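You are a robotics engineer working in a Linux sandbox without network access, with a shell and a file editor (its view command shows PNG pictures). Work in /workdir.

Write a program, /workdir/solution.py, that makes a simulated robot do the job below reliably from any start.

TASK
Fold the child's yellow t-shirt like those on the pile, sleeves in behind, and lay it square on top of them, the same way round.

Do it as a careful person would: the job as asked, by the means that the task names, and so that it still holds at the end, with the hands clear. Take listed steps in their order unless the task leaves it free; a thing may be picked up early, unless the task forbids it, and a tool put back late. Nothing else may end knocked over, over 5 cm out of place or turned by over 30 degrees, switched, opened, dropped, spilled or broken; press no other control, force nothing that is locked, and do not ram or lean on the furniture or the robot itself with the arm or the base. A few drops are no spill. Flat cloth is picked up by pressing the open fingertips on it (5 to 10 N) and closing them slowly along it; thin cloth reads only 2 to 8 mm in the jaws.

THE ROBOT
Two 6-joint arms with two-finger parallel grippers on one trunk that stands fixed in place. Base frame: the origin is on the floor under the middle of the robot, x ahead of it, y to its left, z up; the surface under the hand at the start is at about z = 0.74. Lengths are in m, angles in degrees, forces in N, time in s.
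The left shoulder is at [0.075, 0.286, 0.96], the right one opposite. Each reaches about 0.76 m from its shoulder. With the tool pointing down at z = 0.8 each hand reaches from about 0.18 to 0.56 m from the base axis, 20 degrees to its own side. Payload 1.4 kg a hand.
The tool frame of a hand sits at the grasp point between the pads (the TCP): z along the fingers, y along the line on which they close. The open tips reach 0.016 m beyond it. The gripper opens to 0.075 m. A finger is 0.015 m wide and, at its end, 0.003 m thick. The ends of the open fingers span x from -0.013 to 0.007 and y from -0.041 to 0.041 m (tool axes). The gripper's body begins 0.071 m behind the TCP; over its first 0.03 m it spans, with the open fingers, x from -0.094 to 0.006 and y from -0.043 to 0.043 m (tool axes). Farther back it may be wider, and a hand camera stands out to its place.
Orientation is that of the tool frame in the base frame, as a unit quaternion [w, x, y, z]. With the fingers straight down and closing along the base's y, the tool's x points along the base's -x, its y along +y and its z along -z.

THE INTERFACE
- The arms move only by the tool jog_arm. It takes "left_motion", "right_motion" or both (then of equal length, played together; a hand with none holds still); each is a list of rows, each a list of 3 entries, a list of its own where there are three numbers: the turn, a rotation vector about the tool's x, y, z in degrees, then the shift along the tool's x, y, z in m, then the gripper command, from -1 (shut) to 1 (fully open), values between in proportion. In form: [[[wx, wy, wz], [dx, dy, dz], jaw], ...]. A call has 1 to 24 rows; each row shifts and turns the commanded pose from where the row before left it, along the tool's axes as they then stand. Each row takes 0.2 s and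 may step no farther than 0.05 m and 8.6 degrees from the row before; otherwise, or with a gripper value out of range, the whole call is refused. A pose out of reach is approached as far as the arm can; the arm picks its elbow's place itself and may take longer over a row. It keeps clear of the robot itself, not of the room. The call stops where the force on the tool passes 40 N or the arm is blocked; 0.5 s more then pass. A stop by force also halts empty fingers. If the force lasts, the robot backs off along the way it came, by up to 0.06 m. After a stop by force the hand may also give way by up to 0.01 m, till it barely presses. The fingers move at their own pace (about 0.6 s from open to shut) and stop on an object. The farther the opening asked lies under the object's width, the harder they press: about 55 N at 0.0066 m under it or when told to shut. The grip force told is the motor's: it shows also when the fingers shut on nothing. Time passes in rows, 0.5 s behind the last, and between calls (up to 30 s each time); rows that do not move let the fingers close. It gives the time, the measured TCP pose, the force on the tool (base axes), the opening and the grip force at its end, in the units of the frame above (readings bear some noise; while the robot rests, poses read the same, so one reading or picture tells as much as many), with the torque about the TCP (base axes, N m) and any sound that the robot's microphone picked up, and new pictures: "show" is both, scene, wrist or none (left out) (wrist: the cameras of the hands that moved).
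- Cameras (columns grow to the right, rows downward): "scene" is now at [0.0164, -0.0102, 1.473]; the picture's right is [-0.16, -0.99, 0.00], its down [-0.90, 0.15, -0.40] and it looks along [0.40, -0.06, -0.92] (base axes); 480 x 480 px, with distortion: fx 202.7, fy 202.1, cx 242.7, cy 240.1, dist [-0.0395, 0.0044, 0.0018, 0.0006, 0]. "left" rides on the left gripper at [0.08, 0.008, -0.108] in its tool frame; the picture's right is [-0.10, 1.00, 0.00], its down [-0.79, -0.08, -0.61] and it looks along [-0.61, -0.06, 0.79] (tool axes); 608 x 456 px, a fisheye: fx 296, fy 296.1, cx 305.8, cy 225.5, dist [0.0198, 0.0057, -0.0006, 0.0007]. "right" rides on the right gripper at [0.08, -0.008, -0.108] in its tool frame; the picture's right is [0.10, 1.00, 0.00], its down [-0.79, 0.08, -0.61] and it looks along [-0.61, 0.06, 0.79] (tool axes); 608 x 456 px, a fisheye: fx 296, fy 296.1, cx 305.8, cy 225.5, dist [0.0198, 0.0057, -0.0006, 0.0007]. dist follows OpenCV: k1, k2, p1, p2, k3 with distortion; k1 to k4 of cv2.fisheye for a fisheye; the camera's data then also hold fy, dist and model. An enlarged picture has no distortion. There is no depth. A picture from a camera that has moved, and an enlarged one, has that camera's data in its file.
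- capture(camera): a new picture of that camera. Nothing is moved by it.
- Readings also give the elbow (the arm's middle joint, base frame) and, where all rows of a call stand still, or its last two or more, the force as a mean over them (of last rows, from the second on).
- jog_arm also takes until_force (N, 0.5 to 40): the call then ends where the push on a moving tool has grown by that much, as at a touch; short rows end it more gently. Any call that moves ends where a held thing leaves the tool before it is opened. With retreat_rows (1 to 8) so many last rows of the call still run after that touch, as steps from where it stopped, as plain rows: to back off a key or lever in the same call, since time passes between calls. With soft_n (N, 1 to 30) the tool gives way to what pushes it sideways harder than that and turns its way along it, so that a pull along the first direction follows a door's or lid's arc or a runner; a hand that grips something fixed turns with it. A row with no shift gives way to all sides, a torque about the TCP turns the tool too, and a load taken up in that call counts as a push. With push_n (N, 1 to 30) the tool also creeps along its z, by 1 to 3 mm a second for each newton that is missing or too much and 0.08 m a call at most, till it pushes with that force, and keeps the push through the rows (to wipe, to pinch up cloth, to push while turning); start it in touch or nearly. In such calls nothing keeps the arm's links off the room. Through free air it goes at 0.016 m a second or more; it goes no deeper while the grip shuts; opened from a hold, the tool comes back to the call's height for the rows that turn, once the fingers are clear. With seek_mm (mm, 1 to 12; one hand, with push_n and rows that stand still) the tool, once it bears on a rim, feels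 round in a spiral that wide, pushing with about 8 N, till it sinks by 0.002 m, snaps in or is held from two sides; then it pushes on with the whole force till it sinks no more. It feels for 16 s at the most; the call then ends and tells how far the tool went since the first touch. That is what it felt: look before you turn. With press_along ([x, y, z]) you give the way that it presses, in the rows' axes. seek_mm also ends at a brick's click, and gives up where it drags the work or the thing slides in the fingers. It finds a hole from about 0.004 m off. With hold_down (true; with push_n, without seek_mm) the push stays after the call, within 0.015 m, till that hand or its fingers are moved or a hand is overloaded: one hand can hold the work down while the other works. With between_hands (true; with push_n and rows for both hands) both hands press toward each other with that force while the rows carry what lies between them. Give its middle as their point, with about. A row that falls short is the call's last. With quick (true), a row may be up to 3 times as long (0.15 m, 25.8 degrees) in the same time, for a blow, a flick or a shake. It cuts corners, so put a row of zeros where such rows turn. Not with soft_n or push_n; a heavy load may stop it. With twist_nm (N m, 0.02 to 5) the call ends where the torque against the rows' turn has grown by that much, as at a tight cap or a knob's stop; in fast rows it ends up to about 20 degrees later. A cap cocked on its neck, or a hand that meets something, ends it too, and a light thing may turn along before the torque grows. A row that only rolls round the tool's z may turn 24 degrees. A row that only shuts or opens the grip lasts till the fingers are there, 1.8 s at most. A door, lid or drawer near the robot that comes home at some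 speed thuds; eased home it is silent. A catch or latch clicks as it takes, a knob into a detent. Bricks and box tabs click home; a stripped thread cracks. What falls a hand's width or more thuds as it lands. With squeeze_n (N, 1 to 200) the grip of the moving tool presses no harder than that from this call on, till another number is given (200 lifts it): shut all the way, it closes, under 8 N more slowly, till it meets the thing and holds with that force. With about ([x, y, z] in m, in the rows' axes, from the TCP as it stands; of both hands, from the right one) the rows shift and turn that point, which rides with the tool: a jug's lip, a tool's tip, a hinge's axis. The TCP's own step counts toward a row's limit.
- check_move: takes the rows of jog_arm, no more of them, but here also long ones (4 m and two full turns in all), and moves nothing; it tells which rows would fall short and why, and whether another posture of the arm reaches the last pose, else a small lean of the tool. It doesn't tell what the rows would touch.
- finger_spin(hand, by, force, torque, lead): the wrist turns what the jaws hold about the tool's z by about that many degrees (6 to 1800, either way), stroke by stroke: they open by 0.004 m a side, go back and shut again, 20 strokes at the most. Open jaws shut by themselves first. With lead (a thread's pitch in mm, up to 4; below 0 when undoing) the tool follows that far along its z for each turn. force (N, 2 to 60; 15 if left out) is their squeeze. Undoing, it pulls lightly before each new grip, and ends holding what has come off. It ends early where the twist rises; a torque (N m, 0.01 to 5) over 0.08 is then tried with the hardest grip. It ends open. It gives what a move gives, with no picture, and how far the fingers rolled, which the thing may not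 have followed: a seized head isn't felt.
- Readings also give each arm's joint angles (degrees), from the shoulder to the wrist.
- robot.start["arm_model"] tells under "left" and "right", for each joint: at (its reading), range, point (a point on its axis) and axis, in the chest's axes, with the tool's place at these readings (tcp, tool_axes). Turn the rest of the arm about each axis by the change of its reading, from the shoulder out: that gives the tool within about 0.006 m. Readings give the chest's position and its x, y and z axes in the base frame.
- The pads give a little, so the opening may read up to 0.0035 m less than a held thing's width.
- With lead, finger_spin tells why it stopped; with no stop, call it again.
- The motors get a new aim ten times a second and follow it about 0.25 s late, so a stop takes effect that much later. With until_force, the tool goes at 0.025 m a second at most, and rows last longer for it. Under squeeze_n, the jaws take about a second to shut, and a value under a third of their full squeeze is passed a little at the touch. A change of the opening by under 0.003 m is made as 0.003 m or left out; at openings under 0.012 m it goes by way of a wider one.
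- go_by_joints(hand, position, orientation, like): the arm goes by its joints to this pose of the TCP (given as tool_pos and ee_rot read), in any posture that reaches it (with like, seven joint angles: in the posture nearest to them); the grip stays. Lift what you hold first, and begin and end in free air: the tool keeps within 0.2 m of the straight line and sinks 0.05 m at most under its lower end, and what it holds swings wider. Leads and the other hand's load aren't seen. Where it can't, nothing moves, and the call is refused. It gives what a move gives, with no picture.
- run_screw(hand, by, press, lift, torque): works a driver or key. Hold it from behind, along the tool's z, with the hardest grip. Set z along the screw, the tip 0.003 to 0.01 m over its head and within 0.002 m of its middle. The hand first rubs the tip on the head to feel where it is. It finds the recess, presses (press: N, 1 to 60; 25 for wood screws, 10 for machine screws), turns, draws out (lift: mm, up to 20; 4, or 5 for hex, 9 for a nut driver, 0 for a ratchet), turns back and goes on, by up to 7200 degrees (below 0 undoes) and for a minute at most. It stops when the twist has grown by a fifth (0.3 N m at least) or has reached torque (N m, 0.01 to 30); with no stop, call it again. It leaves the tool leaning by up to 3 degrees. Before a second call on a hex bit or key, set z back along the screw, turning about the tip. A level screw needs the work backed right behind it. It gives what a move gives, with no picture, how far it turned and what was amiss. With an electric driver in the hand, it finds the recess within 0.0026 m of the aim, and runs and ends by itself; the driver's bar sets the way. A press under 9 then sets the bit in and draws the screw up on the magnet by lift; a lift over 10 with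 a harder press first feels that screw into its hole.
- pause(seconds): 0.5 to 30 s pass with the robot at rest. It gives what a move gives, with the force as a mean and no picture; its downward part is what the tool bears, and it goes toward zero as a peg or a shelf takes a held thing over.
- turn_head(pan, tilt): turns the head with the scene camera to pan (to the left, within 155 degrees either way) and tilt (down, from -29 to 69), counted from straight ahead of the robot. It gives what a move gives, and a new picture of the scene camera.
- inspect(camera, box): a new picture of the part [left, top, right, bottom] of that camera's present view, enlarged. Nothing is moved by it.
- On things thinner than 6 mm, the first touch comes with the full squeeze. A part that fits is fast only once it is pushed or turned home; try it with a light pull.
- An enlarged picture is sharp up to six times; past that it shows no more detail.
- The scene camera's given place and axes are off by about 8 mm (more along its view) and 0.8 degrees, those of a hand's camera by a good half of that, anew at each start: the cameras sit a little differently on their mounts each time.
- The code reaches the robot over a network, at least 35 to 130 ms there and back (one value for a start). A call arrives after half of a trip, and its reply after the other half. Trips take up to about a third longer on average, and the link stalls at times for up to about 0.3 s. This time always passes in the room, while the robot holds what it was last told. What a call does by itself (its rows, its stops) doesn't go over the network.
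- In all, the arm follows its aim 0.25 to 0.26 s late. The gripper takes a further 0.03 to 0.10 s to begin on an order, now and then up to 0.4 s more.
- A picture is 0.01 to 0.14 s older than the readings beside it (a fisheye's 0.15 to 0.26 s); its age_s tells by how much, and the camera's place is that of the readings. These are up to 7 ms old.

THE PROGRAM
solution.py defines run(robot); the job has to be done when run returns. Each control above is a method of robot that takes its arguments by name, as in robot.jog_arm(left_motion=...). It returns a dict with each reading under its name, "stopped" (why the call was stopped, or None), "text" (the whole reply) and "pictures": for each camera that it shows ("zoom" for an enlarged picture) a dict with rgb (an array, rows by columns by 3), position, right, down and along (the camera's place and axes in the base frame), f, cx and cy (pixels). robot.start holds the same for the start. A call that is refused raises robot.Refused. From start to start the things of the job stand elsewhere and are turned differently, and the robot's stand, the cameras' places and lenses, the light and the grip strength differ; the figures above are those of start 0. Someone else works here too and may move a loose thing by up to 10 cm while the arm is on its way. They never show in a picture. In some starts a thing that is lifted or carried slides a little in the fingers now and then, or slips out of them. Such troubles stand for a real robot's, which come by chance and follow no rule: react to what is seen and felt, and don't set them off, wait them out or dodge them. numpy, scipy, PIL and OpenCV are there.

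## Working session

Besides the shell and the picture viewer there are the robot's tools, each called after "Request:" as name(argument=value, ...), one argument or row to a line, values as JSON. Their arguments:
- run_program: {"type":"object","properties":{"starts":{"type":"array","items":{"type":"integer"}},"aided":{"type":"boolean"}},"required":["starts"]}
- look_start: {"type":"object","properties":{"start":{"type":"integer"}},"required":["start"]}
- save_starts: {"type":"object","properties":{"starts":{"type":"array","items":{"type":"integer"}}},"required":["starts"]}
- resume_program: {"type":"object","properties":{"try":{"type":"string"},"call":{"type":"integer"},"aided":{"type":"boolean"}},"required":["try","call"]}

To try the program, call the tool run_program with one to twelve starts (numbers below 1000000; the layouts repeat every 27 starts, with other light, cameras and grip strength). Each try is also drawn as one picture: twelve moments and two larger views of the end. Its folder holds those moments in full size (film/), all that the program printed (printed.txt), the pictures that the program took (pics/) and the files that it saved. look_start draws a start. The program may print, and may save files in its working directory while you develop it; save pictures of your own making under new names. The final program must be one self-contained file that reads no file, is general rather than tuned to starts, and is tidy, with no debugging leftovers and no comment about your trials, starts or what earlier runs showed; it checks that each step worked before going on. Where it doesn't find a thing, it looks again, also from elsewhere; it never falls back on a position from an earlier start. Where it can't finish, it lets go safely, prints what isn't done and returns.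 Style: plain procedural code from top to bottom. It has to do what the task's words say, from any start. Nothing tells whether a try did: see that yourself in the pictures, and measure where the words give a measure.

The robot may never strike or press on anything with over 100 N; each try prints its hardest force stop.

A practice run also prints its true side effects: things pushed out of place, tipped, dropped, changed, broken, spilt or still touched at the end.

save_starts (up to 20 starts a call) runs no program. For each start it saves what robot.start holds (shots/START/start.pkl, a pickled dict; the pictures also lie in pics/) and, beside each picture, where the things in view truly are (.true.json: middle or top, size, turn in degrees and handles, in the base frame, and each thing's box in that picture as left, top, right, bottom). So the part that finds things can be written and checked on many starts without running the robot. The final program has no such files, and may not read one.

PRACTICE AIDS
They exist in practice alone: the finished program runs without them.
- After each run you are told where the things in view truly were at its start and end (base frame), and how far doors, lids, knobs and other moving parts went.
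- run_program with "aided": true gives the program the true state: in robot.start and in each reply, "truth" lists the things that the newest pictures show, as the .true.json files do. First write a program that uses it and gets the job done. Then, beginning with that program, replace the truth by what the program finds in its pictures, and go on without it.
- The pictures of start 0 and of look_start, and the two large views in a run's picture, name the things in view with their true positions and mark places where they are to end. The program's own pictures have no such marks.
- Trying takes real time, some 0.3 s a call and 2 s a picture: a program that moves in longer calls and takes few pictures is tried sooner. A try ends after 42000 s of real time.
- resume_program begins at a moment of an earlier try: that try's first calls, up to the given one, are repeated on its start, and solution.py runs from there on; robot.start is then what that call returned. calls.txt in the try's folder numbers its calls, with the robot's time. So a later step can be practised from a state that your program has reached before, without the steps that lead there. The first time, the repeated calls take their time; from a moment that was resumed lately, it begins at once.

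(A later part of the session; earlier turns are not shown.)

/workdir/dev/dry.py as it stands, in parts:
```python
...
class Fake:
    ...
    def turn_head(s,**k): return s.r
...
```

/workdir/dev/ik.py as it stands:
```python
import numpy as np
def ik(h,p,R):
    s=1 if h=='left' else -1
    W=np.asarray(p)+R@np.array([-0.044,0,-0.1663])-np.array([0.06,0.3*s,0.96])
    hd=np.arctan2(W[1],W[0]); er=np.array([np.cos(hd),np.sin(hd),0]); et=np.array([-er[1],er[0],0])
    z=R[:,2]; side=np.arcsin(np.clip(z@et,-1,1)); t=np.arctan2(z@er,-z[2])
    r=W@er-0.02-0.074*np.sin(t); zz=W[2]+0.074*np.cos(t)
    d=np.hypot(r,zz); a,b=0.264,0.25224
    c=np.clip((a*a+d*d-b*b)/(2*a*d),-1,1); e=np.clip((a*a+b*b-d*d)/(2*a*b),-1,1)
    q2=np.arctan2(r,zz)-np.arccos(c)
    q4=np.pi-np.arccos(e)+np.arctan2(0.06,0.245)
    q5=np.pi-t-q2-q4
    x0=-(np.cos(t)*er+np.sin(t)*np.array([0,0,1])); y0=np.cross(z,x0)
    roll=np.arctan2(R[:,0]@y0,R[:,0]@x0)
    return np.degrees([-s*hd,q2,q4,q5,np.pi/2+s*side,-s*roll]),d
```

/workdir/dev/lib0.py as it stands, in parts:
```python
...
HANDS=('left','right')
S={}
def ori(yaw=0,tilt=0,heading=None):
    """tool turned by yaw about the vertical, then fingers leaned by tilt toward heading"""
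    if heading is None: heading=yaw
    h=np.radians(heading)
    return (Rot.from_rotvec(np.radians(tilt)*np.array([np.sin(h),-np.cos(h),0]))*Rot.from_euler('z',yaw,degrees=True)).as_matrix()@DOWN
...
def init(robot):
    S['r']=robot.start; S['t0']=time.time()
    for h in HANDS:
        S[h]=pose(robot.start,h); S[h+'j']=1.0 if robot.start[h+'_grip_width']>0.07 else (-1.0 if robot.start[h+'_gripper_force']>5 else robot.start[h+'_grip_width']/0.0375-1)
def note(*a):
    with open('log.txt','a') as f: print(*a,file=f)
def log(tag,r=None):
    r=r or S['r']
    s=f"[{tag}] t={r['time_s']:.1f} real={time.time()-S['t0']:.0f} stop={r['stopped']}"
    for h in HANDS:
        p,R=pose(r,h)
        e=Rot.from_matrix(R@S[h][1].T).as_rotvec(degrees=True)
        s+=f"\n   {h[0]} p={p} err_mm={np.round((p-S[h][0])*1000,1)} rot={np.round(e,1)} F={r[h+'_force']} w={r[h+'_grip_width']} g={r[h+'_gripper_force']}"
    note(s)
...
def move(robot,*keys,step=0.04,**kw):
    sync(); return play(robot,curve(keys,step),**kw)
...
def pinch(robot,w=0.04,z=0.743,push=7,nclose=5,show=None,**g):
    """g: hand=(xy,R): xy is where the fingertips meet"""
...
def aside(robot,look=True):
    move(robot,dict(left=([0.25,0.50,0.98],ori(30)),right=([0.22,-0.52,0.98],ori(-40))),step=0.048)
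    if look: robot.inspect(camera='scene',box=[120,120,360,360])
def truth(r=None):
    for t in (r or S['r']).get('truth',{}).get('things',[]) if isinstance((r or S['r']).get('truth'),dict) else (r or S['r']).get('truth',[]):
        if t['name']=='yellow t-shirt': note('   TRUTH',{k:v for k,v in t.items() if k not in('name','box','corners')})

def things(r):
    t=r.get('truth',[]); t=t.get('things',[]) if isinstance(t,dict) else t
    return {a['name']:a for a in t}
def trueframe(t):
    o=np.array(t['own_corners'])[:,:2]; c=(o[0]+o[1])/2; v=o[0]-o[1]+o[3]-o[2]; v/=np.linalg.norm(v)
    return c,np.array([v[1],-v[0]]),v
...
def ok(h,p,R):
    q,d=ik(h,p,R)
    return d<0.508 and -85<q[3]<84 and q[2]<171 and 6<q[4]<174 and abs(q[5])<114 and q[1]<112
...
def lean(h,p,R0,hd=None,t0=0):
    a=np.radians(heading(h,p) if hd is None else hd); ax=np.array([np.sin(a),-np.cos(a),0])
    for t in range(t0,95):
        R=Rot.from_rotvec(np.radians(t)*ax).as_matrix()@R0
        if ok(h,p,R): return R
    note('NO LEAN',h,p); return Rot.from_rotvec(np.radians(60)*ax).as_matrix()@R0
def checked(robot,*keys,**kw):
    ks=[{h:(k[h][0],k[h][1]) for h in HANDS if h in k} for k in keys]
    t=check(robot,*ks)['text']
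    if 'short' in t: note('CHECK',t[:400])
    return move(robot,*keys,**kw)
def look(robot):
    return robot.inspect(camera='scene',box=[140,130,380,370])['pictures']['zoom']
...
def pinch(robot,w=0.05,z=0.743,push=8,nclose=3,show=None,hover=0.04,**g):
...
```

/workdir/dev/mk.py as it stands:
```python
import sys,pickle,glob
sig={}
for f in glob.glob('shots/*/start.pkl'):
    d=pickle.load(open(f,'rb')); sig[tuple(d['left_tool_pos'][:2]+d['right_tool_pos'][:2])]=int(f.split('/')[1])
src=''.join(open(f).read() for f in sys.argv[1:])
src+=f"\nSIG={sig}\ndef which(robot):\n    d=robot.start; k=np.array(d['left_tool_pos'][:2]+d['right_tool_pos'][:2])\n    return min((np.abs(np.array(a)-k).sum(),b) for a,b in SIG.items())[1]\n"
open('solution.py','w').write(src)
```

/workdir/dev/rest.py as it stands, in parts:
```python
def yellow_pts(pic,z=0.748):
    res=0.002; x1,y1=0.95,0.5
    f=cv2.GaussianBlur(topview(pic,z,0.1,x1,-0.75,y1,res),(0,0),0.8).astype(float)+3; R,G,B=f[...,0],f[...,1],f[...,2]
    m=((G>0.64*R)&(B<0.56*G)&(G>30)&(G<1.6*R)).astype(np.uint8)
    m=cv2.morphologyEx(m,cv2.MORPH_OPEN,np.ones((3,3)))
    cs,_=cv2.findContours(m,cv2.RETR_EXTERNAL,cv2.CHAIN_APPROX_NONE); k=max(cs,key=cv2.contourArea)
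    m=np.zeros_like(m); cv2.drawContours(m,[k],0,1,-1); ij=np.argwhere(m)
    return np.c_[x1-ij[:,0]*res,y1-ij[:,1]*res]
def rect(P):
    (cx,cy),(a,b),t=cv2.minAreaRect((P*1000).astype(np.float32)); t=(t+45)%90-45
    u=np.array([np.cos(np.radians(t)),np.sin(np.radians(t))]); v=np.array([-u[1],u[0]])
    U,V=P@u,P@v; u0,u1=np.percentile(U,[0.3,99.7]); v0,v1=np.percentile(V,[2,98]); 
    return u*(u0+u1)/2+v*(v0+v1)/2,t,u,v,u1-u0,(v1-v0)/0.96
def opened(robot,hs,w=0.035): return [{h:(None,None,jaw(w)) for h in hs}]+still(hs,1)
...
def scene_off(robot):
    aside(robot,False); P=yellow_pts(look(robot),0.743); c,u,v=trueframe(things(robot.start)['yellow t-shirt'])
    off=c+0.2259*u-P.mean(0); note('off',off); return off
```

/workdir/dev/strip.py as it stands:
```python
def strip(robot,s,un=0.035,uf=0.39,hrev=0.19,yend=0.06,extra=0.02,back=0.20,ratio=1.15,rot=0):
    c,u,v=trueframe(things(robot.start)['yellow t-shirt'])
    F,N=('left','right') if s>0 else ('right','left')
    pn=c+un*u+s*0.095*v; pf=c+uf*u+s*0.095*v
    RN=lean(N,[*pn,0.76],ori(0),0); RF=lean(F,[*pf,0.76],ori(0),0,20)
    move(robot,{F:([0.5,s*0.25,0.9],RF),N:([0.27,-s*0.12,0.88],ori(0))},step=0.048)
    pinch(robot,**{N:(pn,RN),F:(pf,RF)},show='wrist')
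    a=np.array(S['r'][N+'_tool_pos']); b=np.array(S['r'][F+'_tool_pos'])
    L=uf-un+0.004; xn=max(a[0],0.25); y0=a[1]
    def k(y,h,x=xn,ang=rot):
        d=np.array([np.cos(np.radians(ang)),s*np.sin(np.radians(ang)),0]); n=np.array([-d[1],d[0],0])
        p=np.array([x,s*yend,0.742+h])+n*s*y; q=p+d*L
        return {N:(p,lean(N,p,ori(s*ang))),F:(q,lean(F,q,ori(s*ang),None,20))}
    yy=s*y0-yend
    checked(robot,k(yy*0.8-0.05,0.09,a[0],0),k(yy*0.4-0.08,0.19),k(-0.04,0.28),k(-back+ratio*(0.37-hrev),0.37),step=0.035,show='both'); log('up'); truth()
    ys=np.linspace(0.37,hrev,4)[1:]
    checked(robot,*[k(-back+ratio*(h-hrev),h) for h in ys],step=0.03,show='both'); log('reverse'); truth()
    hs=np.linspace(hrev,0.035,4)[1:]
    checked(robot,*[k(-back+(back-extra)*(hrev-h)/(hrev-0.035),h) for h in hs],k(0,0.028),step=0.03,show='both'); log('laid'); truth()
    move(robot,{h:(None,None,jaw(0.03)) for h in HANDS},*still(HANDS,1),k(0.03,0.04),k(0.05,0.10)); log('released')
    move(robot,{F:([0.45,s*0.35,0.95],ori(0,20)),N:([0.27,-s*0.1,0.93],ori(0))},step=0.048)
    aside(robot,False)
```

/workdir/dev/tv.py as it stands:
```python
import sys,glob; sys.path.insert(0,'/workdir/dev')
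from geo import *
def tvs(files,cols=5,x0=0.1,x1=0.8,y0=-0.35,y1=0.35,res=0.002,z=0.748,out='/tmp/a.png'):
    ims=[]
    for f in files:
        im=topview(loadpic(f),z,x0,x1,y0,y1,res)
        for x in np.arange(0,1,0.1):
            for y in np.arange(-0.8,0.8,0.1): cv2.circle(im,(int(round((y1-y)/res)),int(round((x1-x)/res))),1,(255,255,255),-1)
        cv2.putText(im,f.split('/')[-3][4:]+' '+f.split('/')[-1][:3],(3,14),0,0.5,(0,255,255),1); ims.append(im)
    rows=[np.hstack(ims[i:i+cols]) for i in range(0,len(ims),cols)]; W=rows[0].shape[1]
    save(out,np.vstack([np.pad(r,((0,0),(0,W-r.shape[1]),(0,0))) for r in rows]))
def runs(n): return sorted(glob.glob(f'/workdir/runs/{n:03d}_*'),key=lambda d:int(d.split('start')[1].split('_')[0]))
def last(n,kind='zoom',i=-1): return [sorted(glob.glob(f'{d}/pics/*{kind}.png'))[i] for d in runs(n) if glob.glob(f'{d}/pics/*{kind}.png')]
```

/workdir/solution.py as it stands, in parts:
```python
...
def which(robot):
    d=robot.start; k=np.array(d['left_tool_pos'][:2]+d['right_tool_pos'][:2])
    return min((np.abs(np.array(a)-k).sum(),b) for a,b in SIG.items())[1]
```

View /tmp/a.png

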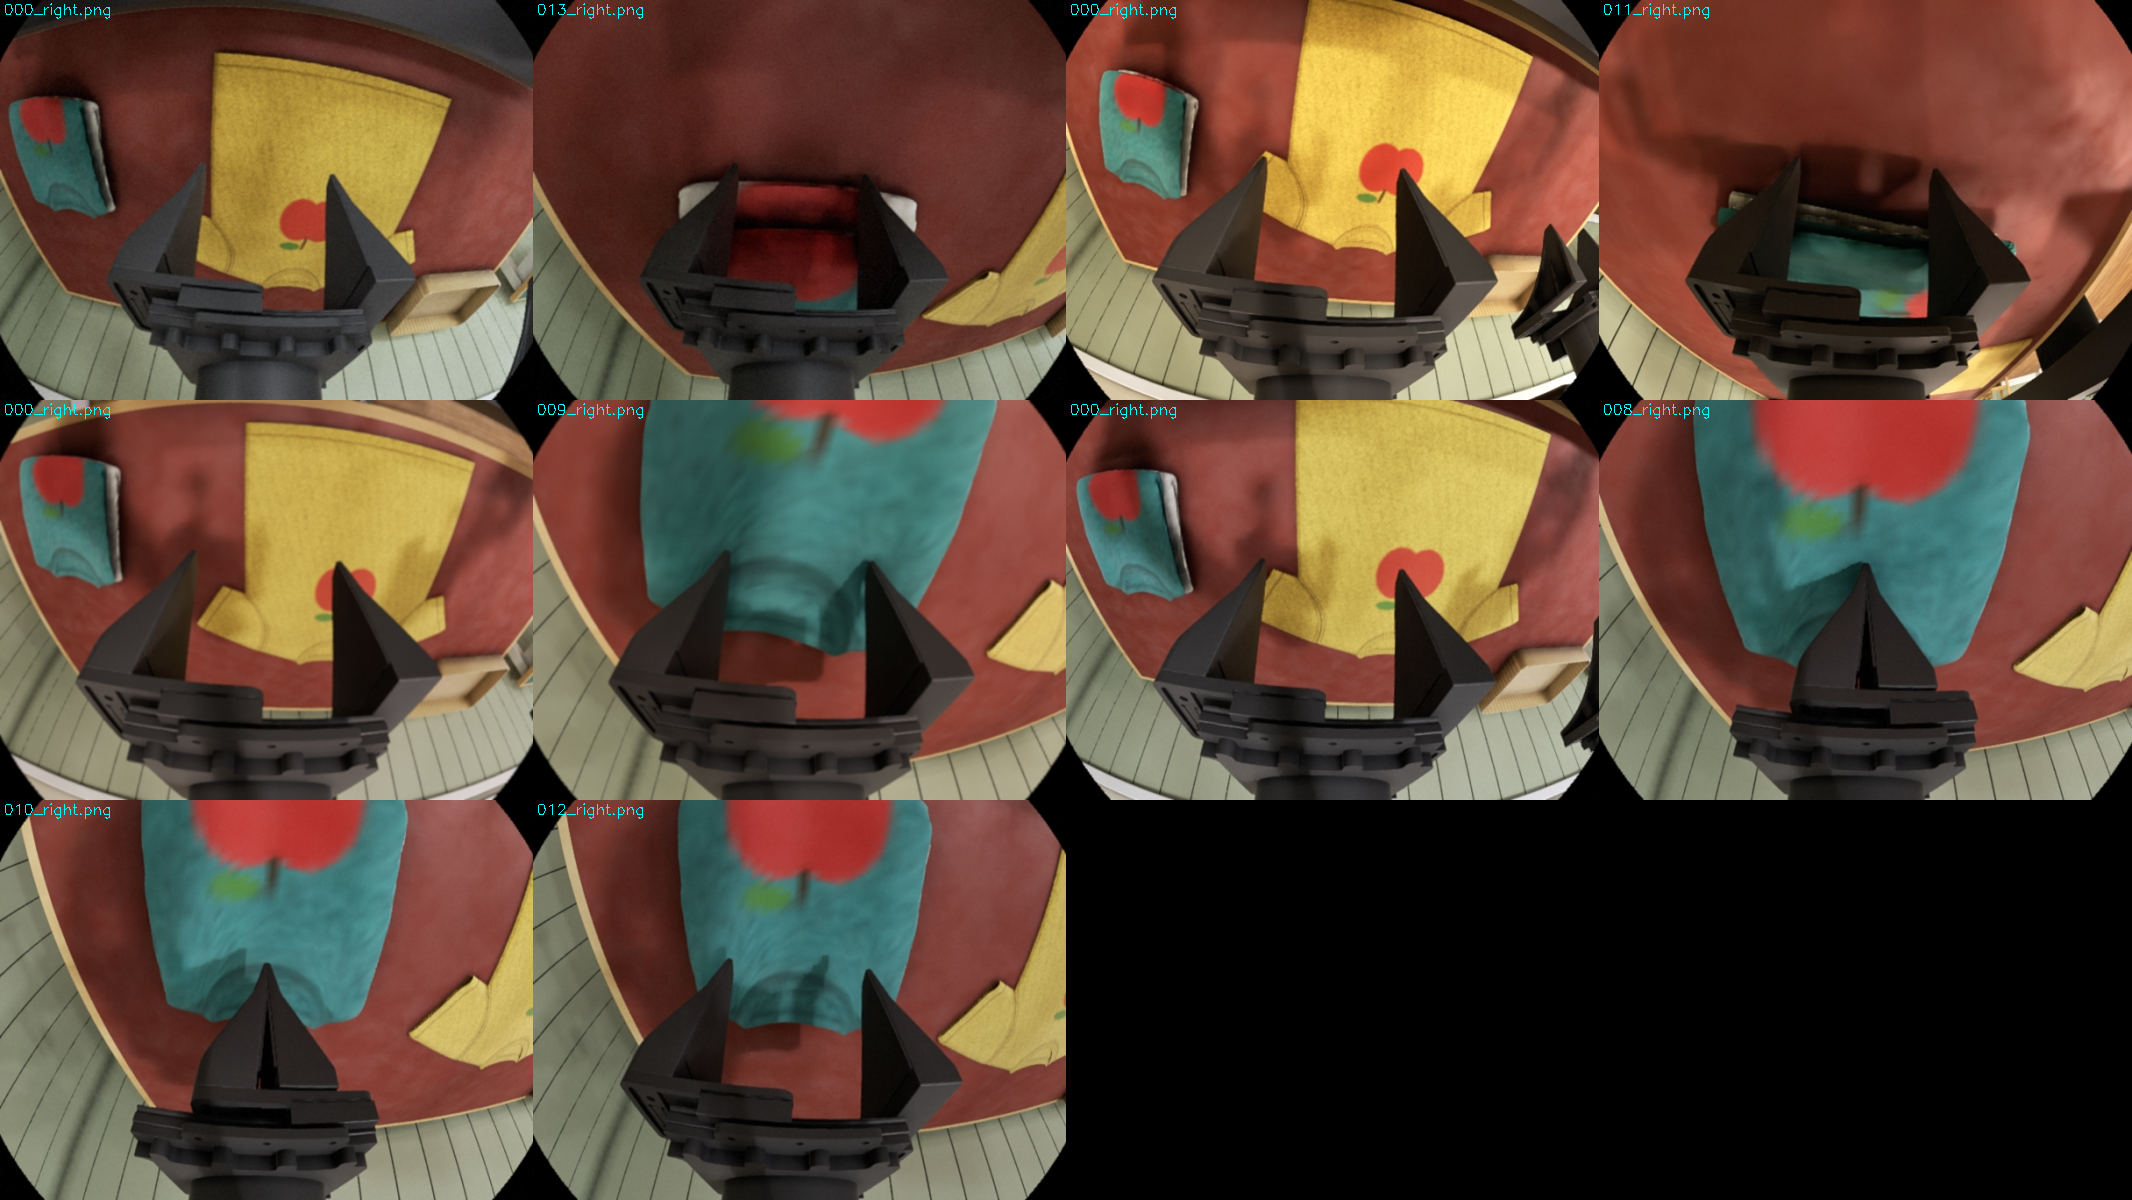

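```bash
cd /workdir; cat dev/dry.py; sed -i 's/RF=lean(F,\[\*pf,0.76\],ori(0),0,20)/RF=lean(F,[*pf,0.76],ori(0),0,33)/; s/F:(q,lean(F,q,ori(s\*ang),None,20))/F:(q,lean(F,q,ori(s*ang),None,33))/' dev/strip.py; grep -n 33 dev/strip.py
cat > dev/e8.py <<'E'
def edges(P,m,u,v,half=0.012):
    Q=P[np.abs((P-m)@u)<half]; V=(Q-m)@v; return np.percentile(V,[99,1])
def shoulders(robot,off,mode='E',inside=0.008,du=0.052,w=0.05,xn=0.34,yc=0.0,ratio=1.1,vv=0.068,hrev=0.19,speed=0.03,shrink=0.0):
    P=yellow_pts(look(robot))+off; c,t,u,v,L,W=rect(P); m=c+u*(L/2-du); a,b=edges(P,m,u,v); note('strip',c,t,L,W,a,b)
    if mode=='E':
        A,B=m+(a-inside)*v,m+(b+inside)*v; O=lambda an:(ori(an),ori(an))
        RL=lean('left',[*A,0.76],ori(t),t,15); RR=lean('right',[*B,0.76],ori(t),t,15)
    else:
        m=m+(a+b)/2*v; A,B=m+vv*v,m-vv*v; O=lambda an:(ori(an-90,30),ori(an+90,30)); RL,RR=O(t)
        for i in range(30):
            RL,RR=ori(t-90,30+i),ori(t+90,30+i)
            if ok('left',[*A,0.76],RL) and ok('right',[*B,0.76],RR): break
        else: note('V out of reach')
    move(robot,dict(left=([*(A+0.05*v-0.05*u),0.87],RL),right=([*(B-0.05*v-0.05*u),0.87],RR)),step=0.048)
    pinch(robot,w=w,z=0.745,left=(A,RL),right=(B,RR),show='wrist')
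    g=np.linalg.norm(np.subtract(S['r']['left_tool_pos'],S['r']['right_tool_pos']))/2+0.002-shrink
    Lg=0.452-du; m=(A+B)/2
    def k(x,y,h,an=0,t0=20):
        n=np.array([-np.sin(np.radians(an)),np.cos(np.radians(an))]); p=np.array([x,y]); A,B=[*(p+g*n),0.742+h],[*(p-g*n),0.742+h]
        if mode!='E': t0=t0-20
        return dict(left=(A,lean('left',A,O(an)[0],an,t0)),right=(B,lean('right',B,O(an)[1],an,t0)))
    x1=xn+ratio*(Lg-hrev)-0.02
    checked(robot,k(m[0]-0.01,m[1],0.10,t,35),k(m[0]-0.03,m[1]*0.7+yc*0.3,0.25,t*0.6,50),k(x1+0.01,yc,Lg+0.02,0,70),step=0.035,show='both'); log('up'); truth()
    checked(robot,*[k(xn-0.02+ratio*(h-hrev),yc,h,0,int(40+30*(h-hrev)/(Lg-hrev))) for h in np.linspace(Lg,hrev,4)],step=speed,show='both'); log('reverse'); truth()
    xe=xn+0.229-du
    checked(robot,*[k(xn-0.02+(xe-xn+0.01)*s,yc,hrev+(0.045-hrev)*s,0,int(40-20*s)) for s in (0.33,0.67,1)],k(xe,yc,0.036),step=speed,show='both'); log('laid'); truth()
    g0=g; e=[]
    g=g0+(0.02 if mode=='E' else 0); e.append(k(xe+(0 if mode=='E' else 0.02),yc,0.05)); g=g0+0.03; e.append(k(xe,yc,0.12))
    move(robot,*opened(robot,HANDS),*e); aside(robot,False)
def firsthalf(robot,uf=0.215,vv=0.125,xf=0.33,yc=0.0):
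    c,u,v=trueframe(things(robot.start)['yellow t-shirt']); t=np.degrees(np.arctan2(u[1],u[0])); m=c+uf*u
    def O(a): return (ori(a-90,20),ori(a+90,20))
    RL,RR=O(t)
    move(robot,dict(left=([*(m+0.18*v),0.87],RL),right=([*(m-0.18*v),0.87],RR)),step=0.048)
    pinch(robot,w=0.05,left=(m+vv*v,RL),right=(m-vv*v,RR),show='wrist')
    g=np.linalg.norm(np.subtract(S['r']['left_tool_pos'],S['r']['right_tool_pos']))/2+0.003
    def k(p,h,a):
        n=np.array([-np.sin(np.radians(a)),np.cos(np.radians(a))]); A,B=[*(p+g*n),0.742+h],[*(p-g*n),0.742+h]
        return dict(left=(A,lean('left',A,O(a)[0],a)),right=(B,lean('right',B,O(a)[1],a)))
    d=np.array([1.,0]); e=np.array([xf,yc])
    checked(robot,k(m,0.10,t),k(m+0.02*u,0.2,t),k(e+0.26*d,0.265,0),step=0.035,show='both'); log('up'); truth()
    checked(robot,*[k(e+d*x,h,0) for x,h in [(0.22,0.22),(0.15,0.155),(0.08,0.09),(0.02,0.04),(0,0.028)]],step=0.03,show='both'); log('laid')
    move(robot,*opened(robot,HANDS),k(e-0.025*d,0.04,0),k(e-0.03*d,0.11,0))
    aside(robot,False)
def sides(robot,off,inside=0.01,w=0.05,hrev=0.19,back=0.205,ratio=1.15,yend=0.06,extra=0.02):
    P=yellow_pts(look(robot))+off; x0=np.percentile(P[:,0],1); Q=P[P[:,0]<x0+0.03]; yc=np.mean(np.percentile(Q[:,1],[1,99]))
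    Q=P[np.abs(P[:,1]-yc-0.095)<0.008]; pn=np.array([Q[:,0].min()+inside,yc+0.095]); pf=np.array([Q[:,0].max()-inside,yc+0.095]); note('sides',pn,pf)
    RF,RN=ori(-90,30),ori(90,30)
    move(robot,dict(left=([*(pf+[0,0.06]),0.87],RF),right=([*(pn-[0,0.06]),0.87],RN)),step=0.048)
    pinch(robot,w=w,z=0.745,left=(pf,RF),right=(pn,RN),show='wrist')
    a=np.array(S['r']['right_tool_pos']); b=np.array(S['r']['left_tool_pos']); L=b[0]-a[0]+0.003
    def k(y,h):
        p=np.array([a[0],yend+y,0.742+h]); q=p+[L,0,0]
        return dict(right=(p,lean('right',p,RN)),left=(q,lean('left',q,RF)))
    yy=a[1]-yend
    checked(robot,k(yy*0.8-0.05,0.09),k(yy*0.4-0.08,0.19),k(-0.04,0.28),k(-back+ratio*(0.37-hrev),0.37),step=0.035,show='both'); log('up'); truth()
    checked(robot,*[k(-back+ratio*(h-hrev),h) for h in np.linspace(0.37,hrev,4)[1:]],step=0.03,show='both'); log('reverse'); truth()
    checked(robot,*[k(-back+(back-extra)*(hrev-h)/(hrev-0.04),h) for h in np.linspace(hrev,0.04,4)[1:]],k(0,0.035),step=0.03,show='both'); log('laid'); truth()
    p,q=np.array(S['r']['right_tool_pos']),np.array(S['r']['left_tool_pos'])
    move(robot,*opened(robot,HANDS),dict(right=(p+[-0.02,0,0.015],),left=(q+[0.02,0,0.015],)),dict(right=(p+[-0.02,-0.02,0.1],),left=(q+[0.01,0.03,0.1],)))
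    aside(robot,False)
def run(robot):
    init(robot); n=which(robot)
    robot.turn_head(pan=0,tilt=60); off=scene_off(robot)
    D={1:{},3:dict(inside=0.018,w=0.06),8:dict(inside=0.003),14:dict(inside=0.025,w=0.07)}
    B={0:{},4:dict(inside=0.018,w=0.06),6:dict(inside=0.0),9:dict(inside=0.012,du=0.075),21:dict(ratio=1.25,speed=0.045),24:dict(inside=0.025,w=0.075),26:dict(mode='V',du=0.03),12:dict(mode='V',du=0.045,w=0.065)}
    if n in D:
        firsthalf(robot); sides(robot,off,**D[n])
    else:
        strip(robot,s=1,rot=8,yend=0.06,back=0.205); shoulders(robot,off,**B[n])
    r=look(robot); truth(r)
    note('real',time.time()-S['t0'],S['r']['time_s'])
E
python3 dev/mk.py dev/lib0.py dev/strip.py dev/rest.py dev/e8.py
```

```text
import sys,pickle,json,runpy,os,numpy as np
sys.path.insert(0,'/workdir/dev')
from scipy.spatial.transform import Rotation as Rot
from geo import truthof
from ik import ik
class Fake:
    class Refused(Exception): pass
    def __init__(s,n):
        s.start=pickle.load(open(f'/workdir/shots/{n}/start.pkl','rb')); s.start['truth']=list(truthof(n).values()); s.r=dict(s.start); s.n=0; s.num=n
    def jog_arm(s,**k):
        r=dict(s.r); s.n+=1
        for h in ['left','right']:
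            if h+'_motion' not in k: continue
            q=r[h+'_ee_rot']; R=Rot.from_quat([q[1],q[2],q[3],q[0]]); p=np.array(r[h+'_tool_pos'])
            assert 1<=len(k[h+'_motion'])<=24
            for w,d,j in k[h+'_motion']:
                assert np.linalg.norm(w)<8.6 and np.linalg.norm(d)<0.05 and -1<=j<=1,(w,d,j)
                p=p+R.apply(d); R=R*Rot.from_rotvec(w,degrees=True)
                a,dd=ik(h,p,R.as_matrix())
                if dd>0.5155 or abs(a[3])>88 or abs(a[5])>118 or a[2]>175 or not 2<a[4]<178: print('  call',s.n,h,'bad',p.round(3),a.round(0),round(dd,3))
            q=R.as_quat(); r[h+'_ee_rot']=[q[3],*q[:3]]; r[h+'_tool_pos']=p.tolist(); r[h+'_grip_width']=max(0.003,(j+1)*0.0375); n=len(k[h+'_motion'])
        r['time_s']+=n*0.2+0.6; s.r=r; return r
    def check_move(s,**k): return {'text':'every row is in reach'}
    def turn_head(s,**k): return s.r
    def pause(s,**k): return s.r
    def capture(s,**k): return s.r
    def inspect(s,**k):
        from geo import loadpic
        return dict(s.r,truth=list(truthof(s.num if 'folded teal t-shirt' in truthof(s.num) else s.num+27).values()),pictures={'zoom':loadpic('/workdir/runs/009_start4/pics/018_zoom.png')})
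for n in map(int,sys.argv[1:]):
    os.chdir('/tmp'); 
    if os.path.exists('log.txt'): os.remove('log.txt')
    f=Fake(n); runpy.run_path('/workdir/solution.py')['run'](f); print(n,'time',round(f.r['time_s'],1),[l.strip() for l in open('log.txt') if 'NO' in l] if os.path.exists('log.txt') else '')
5:    RN=lean(N,[*pn,0.76],ori(0),0); RF=lean(F,[*pf,0.76],ori(0),0,33)
13:        return {N:(p,lean(N,p,ori(s*ang))),F:(q,lean(F,q,ori(s*ang),None,33))}
```

```bash
cd /workdir; python3 dev/dry.py 4 9 12 1 3 2>&1 | cut -c1-200 | head -60
```

```text
4 time 43.8 []
9 time 44.2 []
12 time 47.2 []
  call 10 left bad [0.59  0.211 0.876] [  5.  73.  14.  89.  61. -77.] 0.529
  call 10 left bad [0.61  0.194 0.87 ] [  6.  74.  14.  88.  60. -83.] 0.549
  call 11 left bad [0.61  0.169 0.836] [  9.  78.  14.  84.  60. -80.] 0.542
  call 11 left bad [0.61  0.145 0.802] [ 11.  81.  14.  79.  61. -77.] 0.538
  call 12 left bad [0.61  0.145 0.768] [ 11.  85.  14.  75.  61. -77.] 0.534
  call 13 left bad [0.61  0.145 0.768] [ 11.  85.  14.  75.  61. -77.] 0.534
  call 13 left bad [0.61  0.145 0.768] [ 11.  85.  14.  75.  61. -77.] 0.534
  call 13 left bad [0.61  0.145 0.768] [ 11.  85.  14.  75.  61. -77.] 0.534
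  call 13 left bad [0.61  0.145 0.768] [ 11.  85.  14.  75.  61. -77.] 0.534
  call 13 left bad [0.61  0.145 0.768] [ 11.  85.  14.  75.  61. -77.] 0.534
  call 13 left bad [0.61  0.145 0.768] [ 11.  85.  14.  75.  61. -77.] 0.534
  call 13 left bad [0.61  0.145 0.768] [ 11.  85.  14.  75.  61. -77.] 0.534
  call 14 left bad [0.61  0.124 0.784] [ 13.  83.  14.  72.  60. -75.] 0.525
  call 14 left bad [0.611 0.103 0.8  ] [ 15.  82.  14.  69.  60. -72.] 0.517
  call 17 left bad [0.633 0.06  0.792] [ 19.  84.  14.  60.  61. -69.] 0.526
  call 17 left bad [0.629 0.07  0.82 ] [ 18.  80.  14.  64.  60. -69.] 0.524
  call 17 left bad [0.626 0.08  0.849] [ 17.  77.  14.  67.  60. -70.] 0.524
  call 17 left bad [0.623 0.09  0.877] [ 16.  74.  14.  71.  60. -71.] 0.526
1 time 45.8 []
  call 10 left bad [0.573 0.201 0.888] [  7.  69.  17.  85.  65. -61.] 0.516
  call 10 left bad [0.595 0.182 0.882] [  8.  72.  14.  86.  63. -66.] 0.536
  call 10 left bad [0.616 0.162 0.876] [ 10.  74.  14.  85.  62. -71.] 0.557
  call 10 left bad [0.638 0.142 0.87 ] [ 11.  75.  14.  85.  61. -77.] 0.58
  call 11 left bad [0.638 0.117 0.836] [ 13.  78.  14.  80.  61. -75.] 0.576
  call 11 left bad [0.638 0.092 0.802] [ 16.  82.  14.  75.  61. -72.] 0.574
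  call 12 left bad [0.638 0.092 0.768] [ 16.  85.  14.  72.  61. -72.] 0.571
  call 13 left bad [0.638 0.092 0.768] [ 16.  85.  14.  72.  61. -72.] 0.571
  call 13 left bad [0.638 0.092 0.768] [ 16.  85.  14.  72.  61. -72.] 0.571
  call 13 left bad [0.638 0.092 0.768] [ 16.  85.  14.  72.  61. -72.] 0.571
  call 13 left bad [0.638 0.092 0.768] [ 16.  85.  14.  72.  61. -72.] 0.571
  call 13 left bad [0.638 0.092 0.768] [ 16.  85.  14.  72.  61. -72.] 0.571
  call 13 left bad [0.638 0.092 0.768] [ 16.  85.  14.  72.  61. -72.] 0.571
  call 13 left bad [0.638 0.092 0.768] [ 16.  85.  14.  72.  61. -72.] 0.571
  call 14 left bad [0.638 0.074 0.784] [ 17.  84.  14.  67.  61. -70.] 0.553
  call 14 left bad [0.639 0.056 0.8  ] [ 19.  83.  14.  61.  60. -68.] 0.536
  call 14 left bad [0.64  0.037 0.816] [ 20.  82.  14.  56.  60. -66.] 0.521
  call 17 left bad [0.661 0.06  0.792] [ 18.  85.  14.  52.  60. -69.] 0.525
  call 17 left bad [0.657 0.07  0.82 ] [ 17.  82.  14.  56.  60. -70.] 0.523
  call 17 left bad [0.654 0.08  0.849] [ 16.  78.  14.  60.  59. -71.] 0.522
  call 17 left bad [0.651 0.09  0.877] [ 15.  75.  14.  63.  59. -72.] 0.523
3 time 45.6 []
```

```bash
cd /workdir; sed -i 's/vv=0.125,xf=0.33/vv=0.125,xf=0.30/' dev/e8.py; python3 dev/mk.py dev/lib0.py dev/strip.py dev/rest.py dev/e8.py
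```

```text
(no output)
```

Request:
run_program(
  starts=[0,1,3,4,6,8,9,12,14,21,24,26],
  aided=true,
)

```text
start 0: the program ran to its end; ended at 58 s after 32 calls; force stops 0; side effects: none; picture: runs/012_start0/film.png
truly, at the start (base frame, m): yellow t-shirt middle [0.4, -0.06, 0.742], its own corners (two of the hem, then the upper outer ends) [[0.169, 0.107, 0.742], [0.168, -0.226, 0.742], [0.514, -0.313, 0.743], [0.515, 0.192, 0.743]], the middle of its top edge [0.603, -0.06, 0.742], 100% lying open
truly, at the end (base frame, m): yellow t-shirt middle [0.44, 0.017, 0.756], its own corners (two of the hem, then the upper outer ends) [[0.436, 0.091, 0.743], [0.501, -0.111, 0.744], [0.379, -0.075, 0.752], [0.407, 0.082, 0.756]], the middle of its top edge [0.555, -0.002, 0.742], 35% lying open; folded teal t-shirt middle [0.407, -0.523, 0.771], turned -80.0 degrees; folded white t-shirt middle [0.418, -0.511, 0.75], turned -83.0 degrees

start 1: the program ran to its end; ended at 49 s after 29 calls; force stops 0; side effects: none; picture: runs/012_start1/film.png
truly, at the start (base frame, m): yellow t-shirt middle [0.452, 0.035, 0.742], its own corners (two of the hem, then the upper outer ends) [[0.225, 0.208, 0.742], [0.216, -0.125, 0.742], [0.559, -0.22, 0.743], [0.574, 0.284, 0.743]], the middle of its top edge [0.655, 0.029, 0.742], 100% lying open; folded teal t-shirt middle [0.369, -0.398, 0.771], turned -93.0 degrees; folded white t-shirt middle [0.379, -0.398, 0.75], turned -96.0 degrees
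truly, at the end (base frame, m): yellow t-shirt middle [0.329, -0.037, 0.754], its own corners (two of the hem, then the upper outer ends) [[0.252, -0.102, 0.742], [0.347, -0.047, 0.751], [0.342, -0.056, 0.741], [0.396, -0.023, 0.742]], the middle of its top edge [0.47, -0.024, 0.742], 40% lying open; folded teal t-shirt middle [0.369, -0.398, 0.771], turned -93.0 degrees; folded white t-shirt middle [0.379, -0.398, 0.75], turned -96.0 degrees

start 3: the program ran to its end; ended at 60 s after 29 calls; force stops 0; side effects: none; picture: runs/012_start3/film.png
truly, at the start (base frame, m): yellow t-shirt middle [0.488, -0.017, 0.742], its own corners (two of the hem, then the upper outer ends) [[0.255, 0.147, 0.742], [0.258, -0.186, 0.742], [0.605, -0.268, 0.743], [0.6, 0.237, 0.743]], the middle of its top edge [0.691, -0.015, 0.742], 100% lying open; folded teal t-shirt middle [0.354, -0.462, 0.771], turned -87.0 degrees; folded white t-shirt middle [0.365, -0.457, 0.75], turned -90.0 degrees
truly, at the end (base frame, m): yellow t-shirt middle [0.371, -0.017, 0.75], its own corners (two of the hem, then the upper outer ends) [[0.496, 0.087, 0.742], [0.43, -0.043, 0.741], [0.343, -0.034, 0.741], [0.404, 0.045, 0.741]], the middle of its top edge [0.484, -0.039, 0.747], 38% lying open; folded teal t-shirt middle [0.354, -0.462, 0.771], turned -87.0 degrees; folded white t-shirt middle [0.365, -0.457, 0.75], turned -90.0 degrees

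start 4: the program ran to its end; ended at 50 s after 32 calls; force stops 0; side effects: none; picture: runs/012_start4/film.png
truly, at the start (base frame, m): yellow t-shirt middle [0.421, -0.012, 0.742], its own corners (two of the hem, then the upper outer ends) [[0.193, 0.16, 0.742], [0.186, -0.173, 0.742], [0.53, -0.267, 0.743], [0.541, 0.237, 0.743]], the middle of its top edge [0.624, -0.017, 0.742], 100% lying open; folded teal t-shirt middle [0.422, -0.437, 0.771], turned -105.0 degrees; folded white t-shirt middle [0.432, -0.436, 0.75], turned -108.0 degrees
truly, at the end (base frame, m): yellow t-shirt middle [0.499, 0.005, 0.756], its own corners (two of the hem, then the upper outer ends) [[0.323, 0.009, 0.742], [0.314, -0.042, 0.741], [0.546, -0.033, 0.741], [0.585, 0.062, 0.741]], the middle of its top edge [0.611, 0.023, 0.742], 40% lying open; folded teal t-shirt middle [0.422, -0.437, 0.771], turned -105.0 degrees; folded white t-shirt middle [0.432, -0.436, 0.75], turned -108.0 degrees

start 6: the program ran to its end; ended at 58 s after 32 calls; force stops 0; side effects: none; picture: runs/012_start6/film.png
truly, at the start (base frame, m): yellow t-shirt middle [0.461, -0.007, 0.742], its own corners (two of the hem, then the upper outer ends) [[0.226, 0.154, 0.742], [0.234, -0.179, 0.742], [0.582, -0.256, 0.743], [0.57, 0.248, 0.743]], the middle of its top edge [0.664, -0.002, 0.742], 100% lying open; folded teal t-shirt middle [0.361, -0.462, 0.771], turned -101.0 degrees; folded white t-shirt middle [0.371, -0.463, 0.75], turned -104.0 degrees
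truly, at the end (base frame, m): yellow t-shirt middle [0.436, 0.0, 0.752], its own corners (two of the hem, then the upper outer ends) [[0.523, 0.115, 0.742], [0.508, -0.121, 0.752], [0.397, -0.104, 0.755], [0.428, 0.076, 0.745]], the middle of its top edge [0.573, -0.007, 0.742], 39% lying open; folded teal t-shirt middle [0.361, -0.462, 0.771], turned -101.0 degrees; folded white t-shirt middle [0.371, -0.463, 0.75], turned -104.0 degrees

start 8: the program ran to its end; ended at 55 s after 29 calls; force stops 0; side effects: none; picture: runs/012_start8/film.png
truly, at the start (base frame, m): yellow t-shirt middle [0.451, 0.041, 0.742], its own corners (two of the hem, then the upper outer ends) [[0.21, 0.192, 0.742], [0.231, -0.14, 0.742], [0.582, -0.204, 0.743], [0.55, 0.3, 0.743]], the middle of its top edge [0.654, 0.053, 0.742], 100% lying open; folded teal t-shirt middle [0.35, -0.418, 0.771], turned -79.0 degrees; folded white t-shirt middle [0.361, -0.406, 0.75], turned -82.0 degrees
truly, at the end (base frame, m): yellow t-shirt middle [0.281, -0.046, 0.761], its own corners (two of the hem, then the upper outer ends) [[0.277, -0.079, 0.754], [0.342, -0.067, 0.741], [0.235, -0.024, 0.741], [0.31, -0.057, 0.744]], the middle of its top edge [0.322, -0.085, 0.746], 21% lying open; folded teal t-shirt middle [0.35, -0.418, 0.771], turned -79.0 degrees; folded white t-shirt middle [0.361, -0.406, 0.75], turned -82.0 degrees

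start 9: the program ran to its end; ended at 53 s after 32 calls; force stops 0; side effects: none; picture: runs/012_start9/film.png
truly, at the start (base frame, m): yellow t-shirt middle [0.429, 0.023, 0.742], its own corners (two of the hem, then the upper outer ends) [[0.193, 0.184, 0.742], [0.202, -0.149, 0.742], [0.55, -0.226, 0.743], [0.537, 0.279, 0.743]], the middle of its top edge [0.632, 0.029, 0.742], 100% lying open; folded teal t-shirt middle [0.392, -0.407, 0.771], turned -94.0 degrees; folded white t-shirt middle [0.402, -0.408, 0.75], turned -97.0 degrees
truly, at the end (base frame, m): yellow t-shirt middle [0.427, -0.008, 0.755], its own corners (two of the hem, then the upper outer ends) [[0.477, 0.1, 0.749], [0.474, -0.114, 0.751], [0.41, -0.065, 0.745], [0.417, 0.055, 0.745]], the middle of its top edge [0.571, -0.013, 0.742], 38% lying open; folded teal t-shirt middle [0.392, -0.407, 0.771], turned -94.0 degrees; folded white t-shirt middle [0.402, -0.408, 0.75], turned -97.0 degrees

start 12: the program ran to its end; ended at 67 s after 32 calls; force stops 1, the hardest at 40 N; side effects: none; picture: runs/012_start12/film.png
truly, at the start (base frame, m): yellow t-shirt middle [0.419, -0.058, 0.742], its own corners (two of the hem, then the upper outer ends) [[0.202, 0.127, 0.742], [0.175, -0.204, 0.742], [0.513, -0.318, 0.743], [0.554, 0.185, 0.743]], the middle of its top edge [0.621, -0.074, 0.742], 100% lying open; folded teal t-shirt middle [0.321, -0.515, 0.771], turned -104.0 degrees; folded white t-shirt middle [0.331, -0.515, 0.75], turned -106.0 degrees
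truly, at the end (base frame, m): yellow t-shirt middle [0.462, 0.046, 0.764], its own corners (two of the hem, then the upper outer ends) [[0.526, 0.064, 0.742], [0.49, -0.015, 0.745], [0.544, 0.122, 0.752], [0.39, 0.035, 0.746]], the middle of its top edge [0.396, 0.099, 0.775], 26% lying open; folded teal t-shirt middle [0.321, -0.515, 0.771], turned -104.0 degrees; folded white t-shirt middle [0.331, -0.515, 0.75], turned -106.0 degrees

start 14: the program ran to its end; ended at 54 s after 29 calls; force stops 0; side effects: none; picture: runs/012_start14/film.png
truly, at the start (base frame, m): yellow t-shirt middle [0.443, 0.071, 0.742], its own corners (two of the hem, then the upper outer ends) [[0.217, 0.244, 0.742], [0.207, -0.089, 0.742], [0.55, -0.185, 0.743], [0.564, 0.32, 0.743]], the middle of its top edge [0.646, 0.065, 0.742], 100% lying open; folded teal t-shirt middle [0.434, -0.3, 0.771], turned -87.0 degrees; folded white t-shirt middle [0.445, -0.294, 0.75], turned -90.0 degrees
truly, at the end (base frame, m): yellow t-shirt middle [0.368, -0.024, 0.753], its own corners (two of the hem, then the upper outer ends) [[0.459, 0.027, 0.742], [0.42, -0.057, 0.742], [0.393, -0.091, 0.741], [0.41, 0.028, 0.742]], the middle of its top edge [0.486, -0.038, 0.742], 36% lying open; folded teal t-shirt middle [0.434, -0.3, 0.771], turned -87.0 degrees; folded white t-shirt middle [0.445, -0.294, 0.75], turned -90.0 degrees

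start 21: the program ran to its end; ended at 57 s after 32 calls; force stops 0; side effects: none; picture: runs/012_start21/film.png
truly, at the start (base frame, m): yellow t-shirt middle [0.421, -0.022, 0.742], its own corners (two of the hem, then the upper outer ends) [[0.18, 0.13, 0.742], [0.201, -0.202, 0.742], [0.551, -0.266, 0.743], [0.52, 0.237, 0.743]], the middle of its top edge [0.624, -0.009, 0.742], 100% lying open; folded teal t-shirt middle [0.333, -0.381, 0.771], turned -83.0 degrees; folded white t-shirt middle [0.345, -0.372, 0.75], turned -86.0 degrees
truly, at the end (base frame, m): yellow t-shirt middle [0.456, 0.022, 0.757], its own corners (two of the hem, then the upper outer ends) [[0.546, 0.153, 0.742], [0.561, -0.052, 0.742], [0.411, -0.096, 0.761], [0.418, 0.072, 0.752]], the middle of its top edge [0.556, 0.011, 0.75], 36% lying open; folded teal t-shirt middle [0.333, -0.381, 0.771], turned -83.0 degrees; folded white t-shirt middle [0.345, -0.372, 0.75], turned -86.0 degrees

start 24: the program ran to its end; ended at 50 s after 32 calls; force stops 0; side effects: none; picture: runs/012_start24/film.png
truly, at the start (base frame, m): yellow t-shirt middle [0.409, -0.022, 0.742], its own corners (two of the hem, then the upper outer ends) [[0.174, 0.139, 0.742], [0.182, -0.193, 0.742], [0.53, -0.271, 0.743], [0.518, 0.233, 0.743]], the middle of its top edge [0.612, -0.017, 0.742], 100% lying open; folded teal t-shirt middle [0.411, -0.443, 0.771], turned -114.0 degrees; folded white t-shirt middle [0.42, -0.438, 0.75], turned -116.0 degrees
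truly, at the end (base frame, m): yellow t-shirt middle [0.502, -0.016, 0.756], its own corners (two of the hem, then the upper outer ends) [[0.305, 0.014, 0.742], [0.314, -0.047, 0.741], [0.59, -0.046, 0.741], [0.577, -0.05, 0.761]], the middle of its top edge [0.631, 0.014, 0.744], 40% lying open; folded teal t-shirt middle [0.411, -0.443, 0.771], turned -114.0 degrees; folded white t-shirt middle [0.42, -0.438, 0.75], turned -116.0 degrees

start 26: the program ran to its end; ended at 64 s after 32 calls; force stops 0; side effects: none; picture: runs/012_start26/film.png
truly, at the start (base frame, m): yellow t-shirt middle [0.416, -0.076, 0.742], its own corners (two of the hem, then the upper outer ends) [[0.183, 0.088, 0.742], [0.186, -0.245, 0.742], [0.533, -0.327, 0.743], [0.528, 0.178, 0.743]], the middle of its top edge [0.619, -0.074, 0.742], 100% lying open; folded teal t-shirt middle [0.474, -0.469, 0.771], turned -115.0 degrees; folded white t-shirt middle [0.482, -0.465, 0.75], turned -118.0 degrees
truly, at the end (base frame, m): yellow t-shirt middle [0.453, -0.004, 0.75], its own corners (two of the hem, then the upper outer ends) [[0.223, 0.013, 0.742], [0.237, -0.054, 0.742], [0.566, 0.053, 0.741], [0.567, -0.028, 0.752]], the middle of its top edge [0.643, -0.003, 0.744], 52% lying open; folded teal t-shirt middle [0.474, -0.469, 0.771], turned -115.0 degrees; folded white t-shirt middle [0.482, -0.465, 0.75], turned -118.0 degrees
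```

```bash
cd /workdir; python3 - <<'E'
import sys; sys.path.insert(0,'dev')
from tv import *
fs=[]
for i in (1,-1):
  for n in (0,4,6,9,21,24,26,12):
    fs+= [sorted(glob.glob(f'/workdir/runs/012_start{n}/pics/*zoom.png'))[i]]
for i in (1,-1):
  for n in (1,3,8,14):
    fs+= [sorted(glob.glob(f'/workdir/runs/012_start{n}/pics/*zoom.png'))[i]]
tvs(fs,cols=8,x0=0.17,x1=0.72,y0=-0.23,y1=0.23,res=0.002)
E
for n in 0 4 6 9 21 24 26 12 1 3 8 14; do echo == $n; grep -A2 -E 'pinched|\[up' runs/012_start$n/log.txt | grep -oE 'stop=.*|w=[0-9.]+ g=[0-9.]+' | grep -v 'stop=None' | tr '\n' ' '; grep -E 'CHECK|NO' runs/012_start$n/log.txt | cut -c1-200; echo; done
```

```text
== 0
w=0.0032 g=55.2 w=0.0032 g=54.2 w=0.0032 g=55.4 w=0.0032 g=55.7 w=0.0035 g=45.6 w=0.0023 g=9.1 w=0.0035 g=44.7 w=0.0023 g=9.4 
== 4
w=0.0033 g=59.0 w=0.003 g=58.8 w=0.0033 g=58.8 w=0.003 g=58.6 w=0.0037 g=58.5 w=0.0044 g=20.2 w=0.0037 g=58.9 w=0.0041 g=19.9 CHECK left hand would fall short: row 2, 3 (row 2: the arm would meet the other arm; short by 0.069 m and 7.0 degrees; another posture of the arm reaches the last pose)
CHECK left hand would fall short: row 1, 2, 3, 4 (row 1: the arm would meet the other arm; short by 0.209 m and 27.0 degrees; another posture of the arm reaches the last pose)
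CHECK left hand would fall short: row 2, 3 (row 2: the arm would meet the other arm; short by 0.06 m and 6.0 degrees; another posture of the arm reaches the last pose)

== 6
w=0.0035 g=57.1 w=0.003 g=57.2 w=0.0032 g=57.1 w=0.003 g=57.0 w=0.007 g=6.3 w=0.0024 g=52.1 w=0.0035 g=55.6 w=0.0024 g=51.4 CHECK left hand would fall short: row 4 (row 4: the arm would meet the other arm; short by 0.049 m and 4.0 degrees; another posture of the arm reaches the last pose)

== 9
w=0.0034 g=49.5 w=0.0031 g=59.0 w=0.0031 g=48.1 w=0.0031 g=59.1 w=0.0034 g=59.2 w=0.0044 g=47.3 w=0.0034 g=58.6 w=0.0044 g=47.3 CHECK left hand would fall short: row 4 (row 4: the arm would meet the other arm; short by 0.085 m and 9.0 degrees; another posture of the arm reaches the last pose)

== 21
w=0.0025 g=48.8 w=0.003 g=50.0 w=0.0025 g=49.0 w=0.003 g=49.8 w=0.0043 g=44.1 w=0.0018 g=38.4 w=0.0043 g=43.6 w=0.0018 g=38.5 CHECK left hand would fall short: row 4 (row 4: the arm would meet the other arm; short by 0.091 m and 9.0 degrees; another posture of the arm reaches the last pose)

== 24
w=0.0025 g=51.5 w=0.0036 g=56.6 w=0.0025 g=52.0 w=0.0036 g=57.3 w=0.0061 g=9.6 w=0.0067 g=13.8 w=0.0059 g=9.3 w=0.0065 g=12.3 CHECK left hand would fall short: row 2, 3 (row 2: the arm would meet the other arm; short by 0.108 m and 11.0 degrees; another posture of the arm reaches the last pose)
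CHECK left hand would fall short: row 1, 2, 3, 4 (row 1: the arm would meet the other arm; short by 0.283 m and 33.0 degrees; another posture of the arm reaches the last pose)
CHECK left hand would fall short: row 2, 3 (row 2: the arm would meet the other arm; short by 0.067 m and 6.0 degrees; another posture of the arm reaches the last pose)

== 26
w=0.0019 g=31.7 w=0.0041 g=10.3 w=0.0019 g=31.7 w=0.0037 g=9.5 w=0.0 g=43.2 w=0.0 g=43.3 w=0.0 g=42.7 w=0.0 g=43.2 CHECK right hand would fall short: row 1 (row 1: the arm can't take that pose from this posture; short by 0.083 m and 0.0 degrees; no clear posture reaches the last pose from here; it does with the to

== 12
w=0.0029 g=51.0 w=0.0032 g=50.9 w=0.0029 g=50.6 w=0.0032 g=51.1 w=0.0017 g=51.0 w=0.0 g=39.4 w=0.0017 g=50.7 w=0.0 g=39.0 CHECK right hand would fall short: row 1 (row 1: joint 4 at its end (1 is at the shoulder); short by 0.084 m and 4.0 degrees; no clear posture reaches the last pose from here; it does with the tool tu

== 1
w=0.0035 g=50.7 w=0.003 g=50.7 w=0.0032 g=51.2 w=0.003 g=50.7 w=0.002 g=51.5 w=0.0035 g=44.7 w=0.002 g=51.0 w=0.0035 g=44.6 
== 3
w=0.0019 g=55.9 w=0.0031 g=56.0 w=0.0019 g=55.6 w=0.0031 g=56.1 w=0.0037 g=56.3 w=0.0048 g=17.1 w=0.0036 g=55.3 w=0.0048 g=16.9 
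== 8
w=0.0034 g=19.8 w=0.0044 g=16.2 w=0.0034 g=19.4 w=0.0044 g=16.5 w=0.0 g=41.9 w=0.0038 g=34.3 w=0.0 g=42.5 w=0.0036 g=33.3 
== 14
w=0.0027 g=57.8 w=0.0047 g=58.0 w=0.0026 g=58.1 w=0.0046 g=58.1 w=0.0055 g=9.1 w=0.006 g=15.6 w=0.0048 g=6.3 w=0.0046 g=57.7 CHECK left hand would fall short: row 4 (row 4: the arm would meet the other arm; short by 0.058 m and 7.0 degrees; another posture of the arm reaches the last pose)
```

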